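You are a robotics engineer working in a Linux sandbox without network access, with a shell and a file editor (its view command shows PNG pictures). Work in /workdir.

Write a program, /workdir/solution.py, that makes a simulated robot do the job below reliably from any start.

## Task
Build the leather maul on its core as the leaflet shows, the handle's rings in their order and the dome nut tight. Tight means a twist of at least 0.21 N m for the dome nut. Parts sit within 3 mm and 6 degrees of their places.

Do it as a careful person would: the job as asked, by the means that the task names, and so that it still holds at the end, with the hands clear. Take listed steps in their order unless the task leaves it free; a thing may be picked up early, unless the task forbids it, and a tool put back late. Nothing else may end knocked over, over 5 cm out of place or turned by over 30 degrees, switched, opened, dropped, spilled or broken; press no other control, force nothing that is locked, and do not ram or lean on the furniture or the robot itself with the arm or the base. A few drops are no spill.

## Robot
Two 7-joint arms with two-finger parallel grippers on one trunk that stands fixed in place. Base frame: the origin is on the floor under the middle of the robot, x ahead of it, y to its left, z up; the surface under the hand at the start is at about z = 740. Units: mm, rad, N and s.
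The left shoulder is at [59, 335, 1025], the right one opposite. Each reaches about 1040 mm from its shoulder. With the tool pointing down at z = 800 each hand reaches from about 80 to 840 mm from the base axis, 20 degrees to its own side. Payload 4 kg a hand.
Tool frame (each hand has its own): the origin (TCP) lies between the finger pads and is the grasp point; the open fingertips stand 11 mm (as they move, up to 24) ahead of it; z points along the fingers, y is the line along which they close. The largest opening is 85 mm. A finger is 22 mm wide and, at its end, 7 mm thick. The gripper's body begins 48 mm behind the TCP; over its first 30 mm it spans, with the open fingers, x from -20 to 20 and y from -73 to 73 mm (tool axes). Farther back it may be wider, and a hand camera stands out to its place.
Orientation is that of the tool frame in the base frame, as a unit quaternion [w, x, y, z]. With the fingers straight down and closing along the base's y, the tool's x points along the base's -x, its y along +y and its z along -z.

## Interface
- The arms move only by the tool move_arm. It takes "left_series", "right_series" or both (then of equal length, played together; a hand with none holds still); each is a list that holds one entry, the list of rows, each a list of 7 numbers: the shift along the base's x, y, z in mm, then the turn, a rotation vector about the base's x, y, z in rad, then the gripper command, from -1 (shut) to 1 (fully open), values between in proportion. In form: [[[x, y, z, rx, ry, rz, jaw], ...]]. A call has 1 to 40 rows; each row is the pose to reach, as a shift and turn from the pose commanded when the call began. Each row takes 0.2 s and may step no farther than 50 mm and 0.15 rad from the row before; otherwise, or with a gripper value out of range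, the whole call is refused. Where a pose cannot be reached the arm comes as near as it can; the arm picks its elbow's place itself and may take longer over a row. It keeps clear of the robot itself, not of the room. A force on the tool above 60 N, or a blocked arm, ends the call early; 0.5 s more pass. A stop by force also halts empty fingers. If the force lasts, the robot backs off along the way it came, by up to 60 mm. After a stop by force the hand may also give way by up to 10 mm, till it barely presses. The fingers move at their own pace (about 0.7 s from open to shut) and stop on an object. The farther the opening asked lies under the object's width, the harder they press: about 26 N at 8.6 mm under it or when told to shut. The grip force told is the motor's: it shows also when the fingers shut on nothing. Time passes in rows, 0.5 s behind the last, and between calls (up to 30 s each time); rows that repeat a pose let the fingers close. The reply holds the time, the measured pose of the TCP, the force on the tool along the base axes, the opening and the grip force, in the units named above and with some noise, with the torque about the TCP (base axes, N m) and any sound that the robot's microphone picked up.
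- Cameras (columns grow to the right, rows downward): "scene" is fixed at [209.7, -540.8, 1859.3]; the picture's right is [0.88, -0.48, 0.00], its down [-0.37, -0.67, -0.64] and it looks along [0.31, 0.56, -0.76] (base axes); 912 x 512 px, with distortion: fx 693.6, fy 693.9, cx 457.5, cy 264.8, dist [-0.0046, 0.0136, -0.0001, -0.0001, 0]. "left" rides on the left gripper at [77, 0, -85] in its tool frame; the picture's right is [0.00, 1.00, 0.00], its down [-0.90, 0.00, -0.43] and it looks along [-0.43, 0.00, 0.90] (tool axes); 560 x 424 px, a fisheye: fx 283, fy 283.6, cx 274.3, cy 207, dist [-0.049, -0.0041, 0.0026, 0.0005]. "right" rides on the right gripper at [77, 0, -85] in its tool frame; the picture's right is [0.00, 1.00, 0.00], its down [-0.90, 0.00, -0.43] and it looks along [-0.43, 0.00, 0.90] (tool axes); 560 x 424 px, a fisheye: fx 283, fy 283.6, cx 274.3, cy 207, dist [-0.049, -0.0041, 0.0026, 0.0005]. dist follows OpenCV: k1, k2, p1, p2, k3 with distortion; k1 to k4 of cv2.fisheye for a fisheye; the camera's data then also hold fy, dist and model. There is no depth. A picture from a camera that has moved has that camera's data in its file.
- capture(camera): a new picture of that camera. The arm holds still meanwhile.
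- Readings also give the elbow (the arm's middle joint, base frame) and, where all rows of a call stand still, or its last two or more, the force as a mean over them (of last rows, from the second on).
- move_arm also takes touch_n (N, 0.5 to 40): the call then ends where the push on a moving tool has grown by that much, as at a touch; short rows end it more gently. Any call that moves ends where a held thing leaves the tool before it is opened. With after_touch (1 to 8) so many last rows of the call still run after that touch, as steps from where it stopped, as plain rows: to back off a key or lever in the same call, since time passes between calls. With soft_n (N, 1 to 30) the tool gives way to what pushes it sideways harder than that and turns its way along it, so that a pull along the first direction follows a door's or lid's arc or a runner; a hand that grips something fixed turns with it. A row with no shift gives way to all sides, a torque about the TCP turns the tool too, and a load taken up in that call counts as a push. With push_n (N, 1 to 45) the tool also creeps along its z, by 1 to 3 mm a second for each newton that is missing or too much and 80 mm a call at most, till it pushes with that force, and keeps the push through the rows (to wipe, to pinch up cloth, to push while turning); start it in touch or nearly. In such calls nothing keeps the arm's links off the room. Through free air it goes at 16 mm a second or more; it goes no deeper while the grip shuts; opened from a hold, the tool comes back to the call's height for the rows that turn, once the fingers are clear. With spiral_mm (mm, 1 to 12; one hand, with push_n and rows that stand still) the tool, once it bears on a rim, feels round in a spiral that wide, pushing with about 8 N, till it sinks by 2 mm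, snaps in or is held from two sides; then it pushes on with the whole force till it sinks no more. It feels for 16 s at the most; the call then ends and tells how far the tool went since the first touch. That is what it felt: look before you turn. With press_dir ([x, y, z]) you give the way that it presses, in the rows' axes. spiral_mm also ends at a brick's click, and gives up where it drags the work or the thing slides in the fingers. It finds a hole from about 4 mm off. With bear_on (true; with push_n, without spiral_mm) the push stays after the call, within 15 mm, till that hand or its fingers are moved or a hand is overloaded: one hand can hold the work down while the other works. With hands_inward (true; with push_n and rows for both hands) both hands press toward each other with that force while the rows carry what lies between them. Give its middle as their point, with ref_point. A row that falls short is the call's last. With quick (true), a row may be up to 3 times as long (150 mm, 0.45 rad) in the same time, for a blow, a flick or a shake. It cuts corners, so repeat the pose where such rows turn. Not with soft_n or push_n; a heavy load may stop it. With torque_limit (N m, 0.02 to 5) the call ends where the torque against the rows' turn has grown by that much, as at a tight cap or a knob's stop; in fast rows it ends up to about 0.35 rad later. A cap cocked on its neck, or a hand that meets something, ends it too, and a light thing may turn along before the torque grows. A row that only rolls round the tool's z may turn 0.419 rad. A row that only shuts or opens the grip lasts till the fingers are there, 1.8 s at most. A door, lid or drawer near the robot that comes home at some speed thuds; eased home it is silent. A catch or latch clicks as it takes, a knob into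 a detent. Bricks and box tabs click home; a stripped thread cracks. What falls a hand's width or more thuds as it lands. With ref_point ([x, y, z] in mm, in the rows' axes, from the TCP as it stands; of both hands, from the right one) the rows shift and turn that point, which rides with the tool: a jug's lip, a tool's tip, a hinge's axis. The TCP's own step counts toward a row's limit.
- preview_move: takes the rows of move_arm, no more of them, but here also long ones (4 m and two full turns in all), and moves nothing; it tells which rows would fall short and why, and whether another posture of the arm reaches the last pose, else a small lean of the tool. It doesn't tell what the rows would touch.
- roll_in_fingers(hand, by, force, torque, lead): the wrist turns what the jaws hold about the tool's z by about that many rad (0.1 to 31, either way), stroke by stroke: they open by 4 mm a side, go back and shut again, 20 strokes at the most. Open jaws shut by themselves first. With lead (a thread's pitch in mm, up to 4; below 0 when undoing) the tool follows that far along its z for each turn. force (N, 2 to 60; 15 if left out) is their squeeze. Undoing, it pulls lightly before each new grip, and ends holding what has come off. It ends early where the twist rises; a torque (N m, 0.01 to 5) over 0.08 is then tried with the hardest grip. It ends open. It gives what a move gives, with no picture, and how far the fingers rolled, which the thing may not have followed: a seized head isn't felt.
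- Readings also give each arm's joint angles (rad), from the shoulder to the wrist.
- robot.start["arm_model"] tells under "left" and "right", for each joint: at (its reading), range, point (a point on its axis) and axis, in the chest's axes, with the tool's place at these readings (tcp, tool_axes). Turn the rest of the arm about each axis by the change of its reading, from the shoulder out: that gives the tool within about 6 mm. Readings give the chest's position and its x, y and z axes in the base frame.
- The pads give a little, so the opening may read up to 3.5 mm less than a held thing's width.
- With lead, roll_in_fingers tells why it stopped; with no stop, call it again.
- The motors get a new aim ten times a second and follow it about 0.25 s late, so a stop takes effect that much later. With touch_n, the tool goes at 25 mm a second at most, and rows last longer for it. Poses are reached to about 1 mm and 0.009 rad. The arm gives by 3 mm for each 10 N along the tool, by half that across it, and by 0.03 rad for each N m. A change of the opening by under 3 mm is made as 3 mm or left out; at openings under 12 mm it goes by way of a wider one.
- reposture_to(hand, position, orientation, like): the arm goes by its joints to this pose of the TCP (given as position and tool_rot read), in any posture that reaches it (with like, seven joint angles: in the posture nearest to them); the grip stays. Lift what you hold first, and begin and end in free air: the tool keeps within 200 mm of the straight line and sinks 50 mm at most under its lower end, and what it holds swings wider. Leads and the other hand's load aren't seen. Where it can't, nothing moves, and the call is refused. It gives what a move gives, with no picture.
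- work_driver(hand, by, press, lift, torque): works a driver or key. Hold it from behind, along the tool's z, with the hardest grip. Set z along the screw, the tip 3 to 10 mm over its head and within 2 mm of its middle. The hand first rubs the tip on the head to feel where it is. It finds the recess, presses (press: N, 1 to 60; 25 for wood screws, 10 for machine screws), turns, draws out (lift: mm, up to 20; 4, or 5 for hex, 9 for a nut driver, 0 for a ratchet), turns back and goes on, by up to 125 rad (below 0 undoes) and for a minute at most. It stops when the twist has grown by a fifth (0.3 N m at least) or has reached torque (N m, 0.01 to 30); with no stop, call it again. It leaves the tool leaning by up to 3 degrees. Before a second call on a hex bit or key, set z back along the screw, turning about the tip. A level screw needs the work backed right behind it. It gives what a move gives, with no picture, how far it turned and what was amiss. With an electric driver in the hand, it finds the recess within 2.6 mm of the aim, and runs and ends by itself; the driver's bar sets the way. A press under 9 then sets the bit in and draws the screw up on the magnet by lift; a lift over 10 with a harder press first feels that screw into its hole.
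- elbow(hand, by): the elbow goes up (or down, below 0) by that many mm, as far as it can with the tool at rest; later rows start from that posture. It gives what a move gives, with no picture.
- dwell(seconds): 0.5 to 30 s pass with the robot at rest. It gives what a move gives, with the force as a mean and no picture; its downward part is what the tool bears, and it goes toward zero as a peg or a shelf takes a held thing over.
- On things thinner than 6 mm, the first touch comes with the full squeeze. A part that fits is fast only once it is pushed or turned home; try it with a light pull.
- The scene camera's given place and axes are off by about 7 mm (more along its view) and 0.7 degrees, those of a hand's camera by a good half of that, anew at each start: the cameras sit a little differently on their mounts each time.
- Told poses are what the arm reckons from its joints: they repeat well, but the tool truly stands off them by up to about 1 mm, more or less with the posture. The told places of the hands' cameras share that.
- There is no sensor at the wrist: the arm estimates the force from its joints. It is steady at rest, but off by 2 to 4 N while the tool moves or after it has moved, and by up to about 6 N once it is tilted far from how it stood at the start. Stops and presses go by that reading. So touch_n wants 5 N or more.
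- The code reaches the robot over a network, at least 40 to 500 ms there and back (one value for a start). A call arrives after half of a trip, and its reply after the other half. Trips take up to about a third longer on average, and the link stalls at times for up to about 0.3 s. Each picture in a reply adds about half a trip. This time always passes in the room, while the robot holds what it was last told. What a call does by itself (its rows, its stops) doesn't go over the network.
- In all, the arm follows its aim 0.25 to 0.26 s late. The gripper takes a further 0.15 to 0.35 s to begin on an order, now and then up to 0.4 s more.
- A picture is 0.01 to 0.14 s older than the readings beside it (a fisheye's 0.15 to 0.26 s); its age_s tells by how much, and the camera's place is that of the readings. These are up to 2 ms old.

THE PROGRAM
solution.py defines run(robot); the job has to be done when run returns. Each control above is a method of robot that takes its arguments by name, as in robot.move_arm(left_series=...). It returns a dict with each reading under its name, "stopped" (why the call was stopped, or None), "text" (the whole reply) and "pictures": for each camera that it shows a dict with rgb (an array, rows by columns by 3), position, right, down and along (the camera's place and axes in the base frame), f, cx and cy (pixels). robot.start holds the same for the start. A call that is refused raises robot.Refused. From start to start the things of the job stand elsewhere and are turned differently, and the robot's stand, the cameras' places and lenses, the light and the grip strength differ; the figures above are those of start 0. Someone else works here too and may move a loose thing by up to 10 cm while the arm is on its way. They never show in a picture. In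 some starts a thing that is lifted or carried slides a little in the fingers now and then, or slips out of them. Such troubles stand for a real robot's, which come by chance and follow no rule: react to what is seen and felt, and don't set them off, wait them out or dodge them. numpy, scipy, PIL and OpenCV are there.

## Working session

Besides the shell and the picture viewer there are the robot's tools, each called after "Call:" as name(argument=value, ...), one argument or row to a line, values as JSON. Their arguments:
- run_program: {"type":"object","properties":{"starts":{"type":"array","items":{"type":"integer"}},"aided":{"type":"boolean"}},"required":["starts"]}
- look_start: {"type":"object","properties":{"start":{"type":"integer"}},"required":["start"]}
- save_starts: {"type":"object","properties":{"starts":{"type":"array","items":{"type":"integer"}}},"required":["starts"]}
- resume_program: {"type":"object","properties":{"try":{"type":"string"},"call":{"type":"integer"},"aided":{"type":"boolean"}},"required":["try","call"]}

Start 0 reads:
time: 0.0
left_position: [451.3, 302.5, 1108.4]
left_tool_rot: [0.0, 0.0, 1.0, 0.0]
left_contact_force: [0.0, 0.0, 0.0]
left_moment: [0.0, 0.0, 0.0]
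left_finger_gap: 85.2
left_finger_force: 0.0
left_joint angles: [-0.202, 0.208, -0.344, 1.438, 0.07, 1.51, 3.002]
left_elbow: [142.1, 352.9, 1437.1]
right_position: [372.5, -52.1, 1161.6]
right_tool_rot: [0.001, 0.0, 1.0, 0.0]
right_contact_force: [0.0, 0.0, 0.0]
right_moment: [0.0, 0.0, 0.0]
right_finger_gap: 85.2
right_finger_force: 0.1
right_joint angles: [0.752, 0.253, 0.04, 1.192, -0.009, 1.695, 2.428]
right_elbow: [141.1, -262.1, 1431.9]
chest position: [-0.1, 0.1, 1024.7]
chest axes: [[1.0, 0.0, 0.0], [0.0, 1.0, 0.0], [0.0, 0.0, 1.0]]
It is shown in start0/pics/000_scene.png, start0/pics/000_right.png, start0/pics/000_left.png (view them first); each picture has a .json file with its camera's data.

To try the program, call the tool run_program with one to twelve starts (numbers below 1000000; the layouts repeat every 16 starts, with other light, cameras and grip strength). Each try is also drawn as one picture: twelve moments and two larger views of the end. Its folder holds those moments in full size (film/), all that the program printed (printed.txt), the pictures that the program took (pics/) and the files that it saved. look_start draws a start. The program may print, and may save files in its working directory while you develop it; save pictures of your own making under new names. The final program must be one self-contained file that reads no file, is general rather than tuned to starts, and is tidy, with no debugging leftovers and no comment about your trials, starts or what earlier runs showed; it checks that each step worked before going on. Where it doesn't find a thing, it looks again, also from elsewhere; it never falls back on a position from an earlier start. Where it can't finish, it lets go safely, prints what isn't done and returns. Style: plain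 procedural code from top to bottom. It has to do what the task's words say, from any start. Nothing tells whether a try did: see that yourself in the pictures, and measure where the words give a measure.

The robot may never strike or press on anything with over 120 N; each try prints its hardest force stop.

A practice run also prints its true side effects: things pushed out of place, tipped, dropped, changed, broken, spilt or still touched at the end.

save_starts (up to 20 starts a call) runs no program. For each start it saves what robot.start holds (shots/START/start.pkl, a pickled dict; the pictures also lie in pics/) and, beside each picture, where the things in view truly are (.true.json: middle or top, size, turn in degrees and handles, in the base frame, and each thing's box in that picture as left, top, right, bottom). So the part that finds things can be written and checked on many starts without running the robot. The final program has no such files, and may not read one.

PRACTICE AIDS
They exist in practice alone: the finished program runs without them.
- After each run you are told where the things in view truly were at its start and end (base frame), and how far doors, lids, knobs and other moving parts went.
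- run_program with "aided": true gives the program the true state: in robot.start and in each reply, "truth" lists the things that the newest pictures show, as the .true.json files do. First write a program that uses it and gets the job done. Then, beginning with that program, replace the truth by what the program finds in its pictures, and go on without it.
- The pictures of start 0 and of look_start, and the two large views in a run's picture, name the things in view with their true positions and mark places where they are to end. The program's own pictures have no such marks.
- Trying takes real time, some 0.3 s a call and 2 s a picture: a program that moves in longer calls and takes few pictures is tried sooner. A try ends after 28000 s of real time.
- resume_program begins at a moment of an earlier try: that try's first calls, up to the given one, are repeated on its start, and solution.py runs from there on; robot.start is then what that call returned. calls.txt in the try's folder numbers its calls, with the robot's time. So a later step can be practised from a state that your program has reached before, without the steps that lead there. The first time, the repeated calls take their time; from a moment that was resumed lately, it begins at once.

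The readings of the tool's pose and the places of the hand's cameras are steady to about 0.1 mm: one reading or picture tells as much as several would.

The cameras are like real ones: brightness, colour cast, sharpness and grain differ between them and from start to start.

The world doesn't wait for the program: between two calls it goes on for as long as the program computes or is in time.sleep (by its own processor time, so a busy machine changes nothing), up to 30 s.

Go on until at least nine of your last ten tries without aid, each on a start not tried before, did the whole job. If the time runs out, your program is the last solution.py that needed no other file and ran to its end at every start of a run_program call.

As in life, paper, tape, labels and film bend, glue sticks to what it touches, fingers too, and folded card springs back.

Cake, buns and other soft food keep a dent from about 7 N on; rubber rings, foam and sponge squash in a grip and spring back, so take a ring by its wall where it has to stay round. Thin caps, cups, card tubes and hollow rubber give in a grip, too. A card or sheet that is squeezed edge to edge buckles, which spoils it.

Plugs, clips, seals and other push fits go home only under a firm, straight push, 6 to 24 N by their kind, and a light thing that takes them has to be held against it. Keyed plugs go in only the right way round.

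```bash
cd /workdir; ls -laR . | head -50; cat start0/pics/*.json; nproc; free -g; python3 -V
```

```text
.:
total 16
drwxr-xr-x  4 agent agent 4096 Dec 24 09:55 .
drwxr-xr-x 22 root  root  4096 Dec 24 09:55 ..
drwxr-xr-x  2 agent agent 4096 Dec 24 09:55 pics
drwxr-xr-x  3 agent agent 4096 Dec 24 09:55 start0

./pics:
total 8
drwxr-xr-x 2 agent agent 4096 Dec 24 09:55 .
drwxr-xr-x 4 agent agent 4096 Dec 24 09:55 ..

./start0:
total 12
drwxr-xr-x 3 agent agent 4096 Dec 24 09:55 .
drwxr-xr-x 4 agent agent 4096 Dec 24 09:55 ..
drwxr-xr-x 2 agent agent 4096 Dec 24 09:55 pics

./start0/pics:
total 1340
drwxr-xr-x 2 agent agent   4096 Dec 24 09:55 .
drwxr-xr-x 3 agent agent   4096 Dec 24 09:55 ..
-rw-r--r-- 1 agent agent    269 Jan  1  1970 000_left.json
-rw-r--r-- 1 agent agent 337652 Jan  1  1970 000_left.png
-rw-r--r-- 1 agent agent    269 Jan  1  1970 000_right.json
-rw-r--r-- 1 agent agent 337323 Jan  1  1970 000_right.png
-rw-r--r-- 1 agent agent    275 Jan  1  1970 000_scene.json
-rw-r--r-- 1 agent agent 669511 Jan  1  1970 000_scene.png
{"position": [375.7, 302.9, 1192.5], "right": [0.0007, 1.0, 0.0012], "down": [0.9036, -0.0012, 0.4283], "along": [0.4283, 0.0008, -0.9036], "f": 283.0, "cx": 274.3, "cy": 207.0, "fy": 283.6, "dist": [-0.049, -0.0041, 0.0026, 0.0005], "model": "fisheye", "age_s": 0.183}{"position": [295.4, -52.7, 1246.6], "right": [0.0004, 1.0, 0.0008], "down": [0.9029, -0.0007, 0.4298], "along": [0.4298, 0.0007, -0.9029], "f": 283.0, "cx": 274.3, "cy": 207.0, "fy": 283.6, "dist": [-0.049, -0.0041, 0.0026, 0.0005], "model": "fisheye", "age_s": 0.174}{"position": [209.7, -540.8, 1859.3], "right": [0.876, -0.4823, 0.0], "down": [-0.3687, -0.6696, -0.6447], "along": [0.311, 0.5648, -0.7644], "f": 693.6, "cx": 457.5, "cy": 264.8, "fy": 693.9, "dist": [-0.0046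, 0.0136, -0.0001, -0.0001, 0], "model": "radial", "age_s": 0.111}2
               total        used        free      shared  buff/cache   available
Mem:               3           0           3           0           0           3
Swap:              0           0           0
Python 3.13.15
```

View /workdir/start0/pics/000_scene.png

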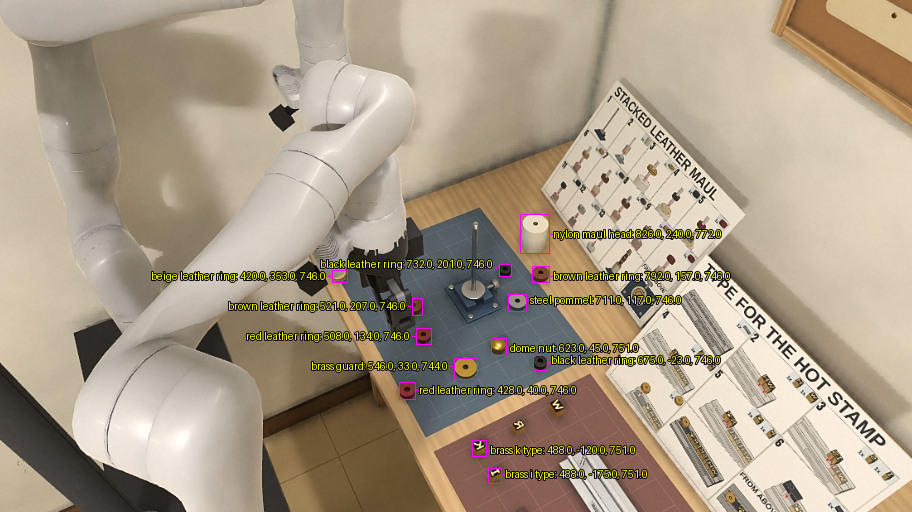

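View /workdir/start0/pics/000_right.png

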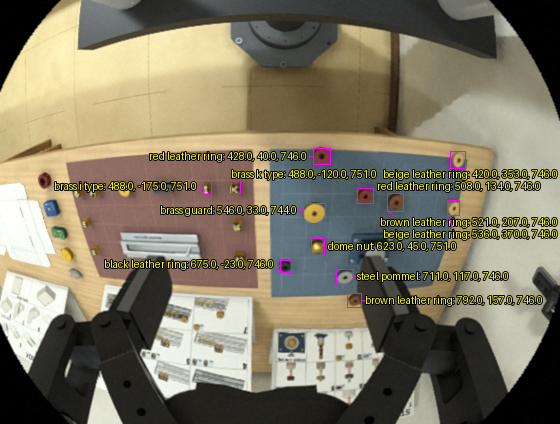

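View /workdir/start0/pics/000_left.png

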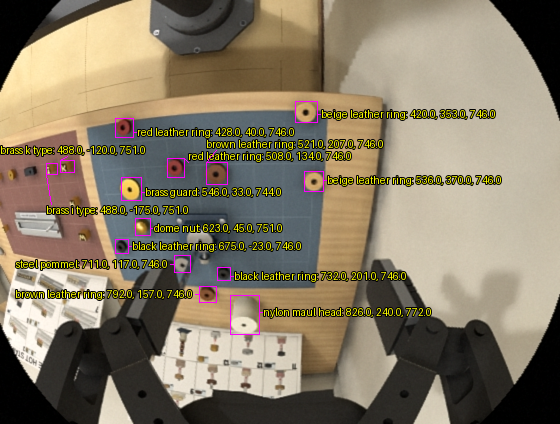

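Call:
save_starts(
  starts=[0,1,2,3,4,5,6,7,8,9,10,11,12,13,14,15],
)

```text
shots/0: start.pkl, pics/000_scene.true.json, pics/000_right.true.json, pics/000_left.true.json
shots/1: start.pkl, pics/000_scene.true.json, pics/000_right.true.json, pics/000_left.true.json
shots/2: start.pkl, pics/000_scene.true.json, pics/000_right.true.json, pics/000_left.true.json
shots/3: start.pkl, pics/000_scene.true.json, pics/000_right.true.json, pics/000_left.true.json
shots/4: start.pkl, pics/000_scene.true.json, pics/000_right.true.json, pics/000_left.true.json
shots/5: start.pkl, pics/000_scene.true.json, pics/000_right.true.json, pics/000_left.true.json
shots/6: start.pkl, pics/000_scene.true.json, pics/000_right.true.json, pics/000_left.true.json
shots/7: start.pkl, pics/000_scene.true.json, pics/000_right.true.json, pics/000_left.true.json
shots/8: start.pkl, pics/000_scene.true.json, pics/000_right.true.json, pics/000_left.true.json
shots/9: start.pkl, pics/000_scene.true.json, pics/000_right.true.json, pics/000_left.true.json
shots/10: start.pkl, pics/000_scene.true.json, pics/000_right.true.json, pics/000_left.true.json
shots/11: start.pkl, pics/000_scene.true.json, pics/000_right.true.json, pics/000_left.true.json
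shots/12: start.pkl, pics/000_scene.true.json, pics/000_right.true.json, pics/000_left.true.json
shots/13: start.pkl, pics/000_scene.true.json, pics/000_right.true.json, pics/000_left.true.json
shots/14: start.pkl, pics/000_scene.true.json, pics/000_right.true.json, pics/000_left.true.json
shots/15: start.pkl, pics/000_scene.true.json, pics/000_right.true.json, pics/000_left.true.json
```

```bash
cd /workdir; ls shots/0/pics; cat shots/0/pics/000_scene.true.json; echo; cat shots/0/pics/000_left.true.json; python3 -c "
import pickle
s=pickle.load(open('shots/0/start.pkl','rb'))
for k,v in s.items():
    if k=='pictures':
        for c,p in v.items(): print(c,{a:(b if a!='rgb' else b.shape) for a,b in p.items()})
    else: print(k,':',v)
"; pip list 2>/dev/null
```

```text
000_left.json
000_left.png
000_left.true.json
000_right.json
000_right.png
000_right.true.json
000_scene.json
000_scene.png
000_scene.true.json
{"time_s": 0.0, "things": [{"name": "nylon maul head", "centre": [826.0, 240.0, 772.0], "size": [54.0, 54.0, 64.0], "yaw": -132.0, "tilt": 0, "foot_top_z": [740.0, 804.0], "box": [520, 214, 549, 253]}, {"name": "brass guard", "centre": [546.0, 33.0, 744.0], "size": [42.0, 42.0, 8.0], "yaw": 29.0, "tilt": 0, "foot_top_z": [740.0, 748.0], "box": [454, 358, 477, 379]}, {"name": "black leather ring", "centre": [675.0, -23.0, 746.0], "size": [26.0, 26.0, 12.0], "yaw": -68.0, "tilt": 0, "foot_top_z": [740.0, 752.0], "box": [533, 355, 547, 370]}, {"name": "red leather ring", "centre": [508.0, 134.0, 746.0], "size": [29.0, 29.0, 12.0], "yaw": 125.0, "tilt": 0, "foot_top_z": [740.0, 752.0], "box": [416, 328, 431, 344]}, {"name": "beige leather ring", "centre": [420.0, 353.0, 746.0], "size": [32.0, 32.0, 12.0], "yaw": -65.0, "tilt": 0, "foot_top_z": [740.0, 752.0], "box":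 [332, 270, 347, 282]}, {"name": "brown leather ring", "centre": [521.0, 207.0, 746.0], "size": [35.0, 35.0, 12.0], "yaw": -165.0, "tilt": 0, "foot_top_z": [740.0, 752.0], "box": [412, 298, 422, 315]}, {"name": "brown leather ring", "centre": [792.0, 157.0, 746.0], "size": [35.0, 35.0, 12.0], "yaw": 58.0, "tilt": 0, "foot_top_z": [740.0, 752.0], "box": [532, 266, 549, 282]}, {"name": "beige leather ring", "centre": [536.0, 370.0, 746.0], "size": [32.0, 32.0, 12.0], "yaw": 82.0, "tilt": 0, "foot_top_z": [740.0, 752.0]}, {"name": "red leather ring", "centre": [428.0, 40.0, 746.0], "size": [29.0, 29.0, 12.0], "yaw": 102.0, "tilt": 0, "foot_top_z": [740.0, 752.0], "box": [399, 382, 415, 399]}, {"name": "black leather ring", "centre": [732.0, 201.0, 746.0], "size": [26.0, 26.0, 12.0], "yaw": 27.0, "tilt": 0, "foot_top_z": [740.0, 752.0], "box": [499, 264, 511, 276]}, {"name": "steel pommel", "centre": [711.0, 117.0, 746.0], "size": [36.0, 36.0, 12.0], "yaw": -19.0, "tilt": 0, "foot_top_z": [740.0, 752.0], "box": [508, 294, 526, 311]}, {"name": "dome nut", "centre": [623.0, 45.0, 751.0], "size": [29.0, 29.0, 22.0], "yaw": 148.0, "tilt": 0, "foot_top_z": [740.0, 762.0], "box": [491, 338, 506, 355]}, {"name": "brass k type", "centre": [488.0, -120.0, 751.0], "size": [16.0, 18.0, 23.0], "yaw": -90.0, "tilt": 0, "foot_top_z": [740.0, 763.0], "box": [472, 440, 486, 456]}, {"name": "brass i type", "centre": [488.0, -175.0, 751.0], "size": [11.0, 18.0, 23.0], "yaw": -90.0, "tilt": 0, "foot_top_z": [740.0, 763.0], "box": [488, 468, 501, 483]}]}
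{"time_s": 0.0, "things": [{"name": "nylon maul head", "centre": [826.0, 240.0, 772.0], "size": [54.0, 54.0, 64.0], "yaw": -132.0, "tilt": 0, "foot_top_z": [740.0, 804.0], "box": [230, 295, 259, 334]}, {"name": "brass guard", "centre": [546.0, 33.0, 744.0], "size": [42.0, 42.0, 8.0], "yaw": 29.0, "tilt": 0, "foot_top_z": [740.0, 748.0], "box": [121, 177, 141, 200]}, {"name": "black leather ring", "centre": [675.0, -23.0, 746.0], "size": [26.0, 26.0, 12.0], "yaw": -68.0, "tilt": 0, "foot_top_z": [740.0, 752.0], "box": [115, 239, 128, 253]}, {"name": "red leather ring", "centre": [508.0, 134.0, 746.0], "size": [29.0, 29.0, 12.0], "yaw": 125.0, "tilt": 0, "foot_top_z": [740.0, 752.0], "box": [167, 158, 184, 177]}, {"name": "beige leather ring", "centre": [420.0, 353.0, 746.0], "size": [32.0, 32.0, 12.0], "yaw": -65.0, "tilt": 0, "foot_top_z": [740.0, 752.0], "box": [295, 101, 317, 122]}, {"name": "brown leather ring", "centre": [521.0, 207.0, 746.0], "size": [35.0, 35.0, 12.0], "yaw": -165.0, "tilt": 0, "foot_top_z": [740.0, 752.0], "box": [206, 162, 227, 184]}, {"name": "brown leather ring", "centre": [792.0, 157.0, 746.0], "size": [35.0, 35.0, 12.0], "yaw": 58.0, "tilt": 0, "foot_top_z": [740.0, 752.0], "box": [199, 286, 216, 302]}, {"name": "beige leather ring", "centre": [536.0, 370.0, 746.0], "size": [32.0, 32.0, 12.0], "yaw": 82.0, "tilt": 0, "foot_top_z": [740.0, 752.0], "box": [304, 171, 323, 191]}, {"name": "red leather ring", "centre": [428.0, 40.0, 746.0], "size": [29.0, 29.0, 12.0], "yaw": 102.0, "tilt": 0, "foot_top_z": [740.0, 752.0], "box": [115, 118, 133, 137]}, {"name": "black leather ring", "centre": [732.0, 201.0, 746.0], "size": [26.0, 26.0, 12.0], "yaw": 27.0, "tilt": 0, "foot_top_z": [740.0, 752.0], "box": [217, 267, 230, 280]}, {"name": "steel pommel",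 "centre": [711.0, 117.0, 746.0], "size": [36.0, 36.0, 12.0], "yaw": -19.0, "tilt": 0, "foot_top_z": [740.0, 752.0], "box": [174, 255, 190, 272]}, {"name": "dome nut", "centre": [623.0, 45.0, 751.0], "size": [29.0, 29.0, 22.0], "yaw": 148.0, "tilt": 0, "foot_top_z": [740.0, 762.0], "box": [135, 218, 150, 235]}, {"name": "brass k type", "centre": [488.0, -120.0, 751.0], "size": [16.0, 18.0, 23.0], "yaw": -90.0, "tilt": 0, "foot_top_z": [740.0, 763.0], "box": [60, 160, 74, 172]}, {"name": "brass i type", "centre": [488.0, -175.0, 751.0], "size": [11.0, 18.0, 23.0], "yaw": -90.0, "tilt": 0, "foot_top_z": [740.0, 763.0], "box": [46, 163, 57, 174]}]}stopped : None
text : time: 0.0
left_position: [451.3, 302.5, 1108.4]
left_tool_rot: [0.0, 0.0, 1.0, 0.0]
left_contact_force: [0.0, 0.0, 0.0]
left_moment: [0.0, 0.0, 0.0]
left_finger_gap: 85.2
left_finger_force: 0.0
left_joint angles: [-0.202, 0.208, -0.344, 1.438, 0.07, 1.51, 3.002]
left_elbow: [142.1, 352.9, 1437.1]
right_position: [372.5, -52.1, 1161.6]
right_tool_rot: [0.001, 0.0, 1.0, 0.0]
right_contact_force: [0.0, 0.0, 0.0]
right_moment: [0.0, 0.0, 0.0]
right_finger_gap: 85.2
right_finger_force: 0.1
right_joint angles: [0.752, 0.253, 0.04, 1.192, -0.009, 1.695, 2.428]
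right_elbow: [141.1, -262.1, 1431.9]
chest position: [-0.1, 0.1, 1024.7]
chest axes: [[1.0, 0.0, 0.0], [0.0, 1.0, 0.0], [0.0, 0.0, 1.0]]
time : 0.0
left_position : [451.3, 302.5, 1108.4]
left_tool_rot : [0.0, 0.0, 1.0, 0.0]
left_contact_force : [0.0, 0.0, 0.0]
left_moment : [0.0, 0.0, 0.0]
left_finger_gap : 85.2
left_finger_force : 0.0
left_joint angles : [-0.202, 0.208, -0.344, 1.438, 0.07, 1.51, 3.002]
left_elbow : [142.1, 352.9, 1437.1]
right_position : [372.5, -52.1, 1161.6]
right_tool_rot : [0.001, 0.0, 1.0, 0.0]
right_contact_force : [0.0, 0.0, 0.0]
right_moment : [0.0, 0.0, 0.0]
right_finger_gap : 85.2
right_finger_force : 0.1
right_joint angles : [0.752, 0.253, 0.04, 1.192, -0.009, 1.695, 2.428]
right_elbow : [141.1, -262.1, 1431.9]
chest position : [-0.1, 0.1, 1024.7]
chest axes : [[1.0, 0.0, 0.0], [0.0, 1.0, 0.0], [0.0, 0.0, 1.0]]
scene {'position': array([ 209.7, -540.8, 1859.3]), 'right': array([ 0.876 , -0.4823,  0.    ]), 'down': array([-0.3687, -0.6696, -0.6447]), 'along': array([ 0.311 ,  0.5648, -0.7644]), 'f': 693.6, 'cx': 457.5, 'cy': 264.8, 'fy': 693.9, 'dist': array([-0.0046,  0.0136, -0.0001, -0.0001,  0.    ]), 'model': 'radial', 'age_s': 0.111, 'rgb': (512, 912, 3)}
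right {'position': array([ 295.4,  -52.7, 1246.6]), 'right': array([4.e-04, 1.e+00, 8.e-04]), 'down': array([ 9.029e-01, -7.000e-04,  4.298e-01]), 'along': array([ 4.298e-01,  7.000e-04, -9.029e-01]), 'f': 283.0, 'cx': 274.3, 'cy': 207.0, 'fy': 283.6, 'dist': array([-0.049 , -0.0041,  0.0026,  0.0005]), 'model': 'fisheye', 'age_s': 0.174, 'rgb': (424, 560, 3)}
left {'position': array([ 375.7,  302.9, 1192.5]), 'right': array([7.0e-04, 1.0e+00, 1.2e-03]), 'down': array([ 0.9036, -0.0012,  0.4283]), 'along': array([ 4.283e-01,  8.000e-04, -9.036e-01]), 'f': 283.0, 'cx': 274.3, 'cy': 207.0, 'fy': 283.6, 'dist': array([-0.049 , -0.0041,  0.0026,  0.0005]), 'model': 'fisheye', 'age_s': 0.183, 'rgb': (424, 560, 3)}
arm_model : {'left': {'at': [-0.20246, 0.20769, -0.34453, 1.43763, 0.06999, 1.50919, 3.00197], 'range': [[-3.05433, 3.05433], [-2.19911, 2.19911], [-3.05433, 3.05433], [0.03491, 2.53073], [-3.05433, 3.05433], [-2.04204, 2.04204], [-3.05433, 3.05433]], 'point': [[60.0, 330.0, -128.4], [58.9, 335.3, 0.0], [100.1, 350.2, 205.9], [141.8, 352.7, 412.2], [346.9, 317.4, 399.6], [451.6, 302.5, 393.0], [451.4, 302.4, 225.5]], 'axis': [[0.0, 0.0, -1.0], [-0.2011, 0.9796, 0.0], [0.202, 0.0415, 0.9785], [0.1345, 0.9885, -0.0696], [0.9884, -0.1388, -0.0624], [0.1391, 0.9903, 0.0001], [-0.0008, 0.0002, -1.0]], 'slides': [False, False, False, False, False, False, False], 'tcp': [451.3, 302.4, 83.5], 'tool_axes': [[-1.0, 0.0, 0.0008], [0.0, 1.0, 0.0002], [-0.0008, 0.0002, -1.0]]}, 'right': {'at': [0.75276, 0.25377, 0.04049, 1.19241, -0.00925, 1.69506, 2.42705], 'range': [[-3.05433, 3.05433], [-2.19911, 2.19911], [-3.05433, 3.05433], [0.03491, 2.53073], [-3.05433, 3.05433], [-2.04204, 2.04204], [-3.05433, 3.05433]], 'point': [[60.0, -330.0, -128.4], [63.7, -333.9, 0.0], [106.6, -302.5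, 203.6], [141.0, -261.5, 407.2], [293.0, -121.2, 433.1], [372.2, -52.1, 446.3], [372.3, -52.1, 278.8]], 'axis': [[0.0, 0.0, 1.0], [-0.6837, 0.7298, 0.0], [-0.1832, -0.1716, -0.968], [-0.6545, 0.756, -0.0102], [-0.7494, -0.6504, -0.1244], [-0.6554, 0.7553, -0.0009], [-0.001, 0.0004, 1.0]], 'slides': [False, False, False, False, False, False, False], 'tcp': [372.4, -52.1, 136.8], 'tool_axes': [[-1.0, -0.0002, -0.001], [-0.0002, 1.0, -0.0004], [0.001, -0.0004, -1.0]]}}
```

```bash
cd /workdir; mkdir -p v; cat > mont.py <<'E'
import pickle,numpy as np,cv2
from PIL import Image
S=[pickle.load(open(f'shots/{i}/start.pkl','rb')) for i in range(16)]
for k in range(4):
    ims=[S[i]['pictures']['scene']['rgb'] for i in range(4*k,4*k+4)]
    Image.fromarray(np.vstack([np.hstack(ims[:2]),np.hstack(ims[2:])])).save(f'v/scene{k}.png')
for i,s in enumerate(S):
    print(i,s['left_position'],s['right_position'],s['left_tool_rot'],s['right_tool_rot'],s['chest position'],s['pictures']['scene']['position'],s['pictures']['scene']['along'], s['pictures']['left']['f'],s['pictures']['right']['f'])
E
python3 mont.py; python3 -c "
import scipy,cv2,numpy,PIL;print(scipy.__version__,cv2.__version__,numpy.__version__,PIL.__version__)
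import importlib
for m in ['matplotlib','sklearn','torch','numba','skimage']:
    try: importlib.import_module(m);print(m,'ok')
    except Exception as e: print(m,'no')
"; which gcc g++ cc
```

```text
0 [451.3, 302.5, 1108.4] [372.5, -52.1, 1161.6] [0.0, 0.0, 1.0, 0.0] [0.001, 0.0, 1.0, 0.0] [-0.1, 0.1, 1024.7] [ 209.7 -540.8 1859.3] [ 0.311   0.5648 -0.7644] 283.0 283.0
1 [413.8, 352.8, 1139.0] [376.5, 2.2, 1064.2] [0.001, 0.0, 1.0, 0.001] [0.0, 0.001, 1.0, 0.001] [0.1, -0.0, 1024.9] [ 129.8 -799.9 1657.9] [ 0.3379  0.7332 -0.5901] 283.0 283.0
2 [315.0, 443.0, 1158.4] [372.1, 58.1, 1171.8] [0.0, 0.0, 1.0, 0.0] [0.001, 0.0, 1.0, 0.001] [0.1, -0.0, 1024.8] [ -57.6 -193.3 1386.3] [ 0.5929  0.5633 -0.5754] 283.0 283.0
3 [363.3, 536.8, 1089.8] [375.7, 7.3, 1127.6] [0.0, 0.0, 1.0, 0.0] [0.0, 0.0, 1.0, 0.0] [-0.1, -0.1, 1024.7] [ 341.1 -430.3 1376.3] [ 0.1989  0.8341 -0.5146] 283.0 283.0
4 [487.7, 391.3, 1085.5] [371.0, -63.0, 1159.4] [0.001, 0.0, 1.0, 0.0] [0.0, 0.001, 1.0, 0.0] [0.1, 0.0, 1024.7] [ 541.1 -449.6 1599.2] [-0.0582  0.6389 -0.7671] 283.0 283.0
5 [478.4, 404.1, 1103.2] [454.9, -70.6, 1064.1] [-0.001, 0.002, 1.0, -0.001] [0.001, 0.001, 1.0, 0.001] [0.1, 0.1, 1024.7] [ 442.5 -463.6 1450.7] [ 0.1601  0.7527 -0.6386] 283.0 283.0
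6 [377.4, 390.7, 1193.9] [375.1, -32.7, 1063.7] [-0.001, 0.0, 1.0, 0.001] [0.0, 0.001, 1.0, 0.0] [-0.1, -0.1, 1024.6] [ 145.9 -429.6 1465.2] [ 0.5416  0.6215 -0.5661] 283.0 283.0
7 [443.2, 314.5, 1106.6] [374.5, -38.8, 1131.2] [0.001, -0.002, 1.0, 0.001] [0.0, 0.001, 1.0, 0.001] [-0.1, -0.1, 1024.8] [ 214.3 -445.5 1404.4] [ 0.4305  0.7259 -0.5364] 283.0 283.0
8 [342.3, 307.1, 1177.1] [369.4, -70.7, 1166.3] [0.0, 0.001, 1.0, 0.0] [0.0, 0.001, 1.0, 0.0] [0.1, 0.1, 1024.7] [ 320.7 -467.4 1487.5] [ 0.2577  0.7177 -0.6469] 283.0 283.0
9 [404.7, 455.8, 1123.3] [374.4, -35.9, 1121.8] [0.0, 0.0, 1.0, 0.0] [-0.001, 0.0, 1.0, 0.0] [-0.1, 0.0, 1024.8] [ 306.9 -777.3 1651. ] [ 0.1242  0.7969 -0.5912] 283.0 283.0
10 [384.3, 546.2, 1122.0] [454.7, 66.2, 1094.8] [0.001, 0.0, 1.0, 0.001] [0.0, 0.001, 1.0, 0.0] [0.2, 0.1, 1024.9] [ 277.6  335.4 1837.9] [ 0.1753 -0.0267 -0.9842] 283.0 283.0
11 [332.5, 502.4, 1103.3] [372.5, 50.6, 1125.9] [-0.001, 0.0, 1.0, 0.0] [0.0, 0.0, 1.0, 0.0] [0.0, -0.1, 1024.8] [ 116.  -961.9 1802. ] [ 0.2993  0.7737 -0.5585] 283.0 283.0
12 [421.9, 341.7, 1107.9] [371.5, -58.9, 1157.7] [0.0, 0.0, 1.0, -0.001] [-0.001, 0.001, 1.0, -0.001] [-0.0, -0.1, 1024.7] [  132.6 -1115.   1806.6] [ 0.2584  0.7901 -0.5558] 283.0 283.0
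13 [478.0, 469.7, 1093.9] [376.0, -7.6, 1101.7] [0.0, 0.0, 1.0, 0.0] [0.0, 0.0, 1.0, 0.0] [-0.1, 0.0, 1024.7] [ 405.1 -218.3 1653.9] [ 0.274   0.4311 -0.8597] 283.0 283.0
14 [350.2, 414.8, 1193.7] [375.7, -14.9, 1090.0] [0.0, 0.0, 1.0, -0.001] [0.0, 0.0, 1.0, 0.0] [-0.2, -0.0, 1024.7] [ 232.5 -502.6 1398.9] [ 0.2721  0.7941 -0.5435] 283.0 283.0
15 [457.6, -47.0, 1148.6] [413.5, -484.8, 1120.8] [0.001, 0.0, 1.0, 0.0] [0.001, 0.001, 1.0, 0.001] [-0.1, -0.1, 1024.8] [ 387.   -53.7 1782.2] [ 0.3069 -0.3364 -0.8903] 283.0 283.0
1.16.1 4.12.0 2.3.5 12.3.0
matplotlib no
sklearn no
torch no
numba no
skimage nowhich: no gcc in (/usr/local/sbin:/usr/local/bin:/usr/sbin:/usr/bin:/sbin:/bin)
which: no g++ in (/usr/local/sbin:/usr/local/bin:/usr/sbin:/usr/bin:/sbin:/bin)
which: no cc in (/usr/local/sbin:/usr/local/bin:/usr/sbin:/usr/bin:/sbin:/bin)
```

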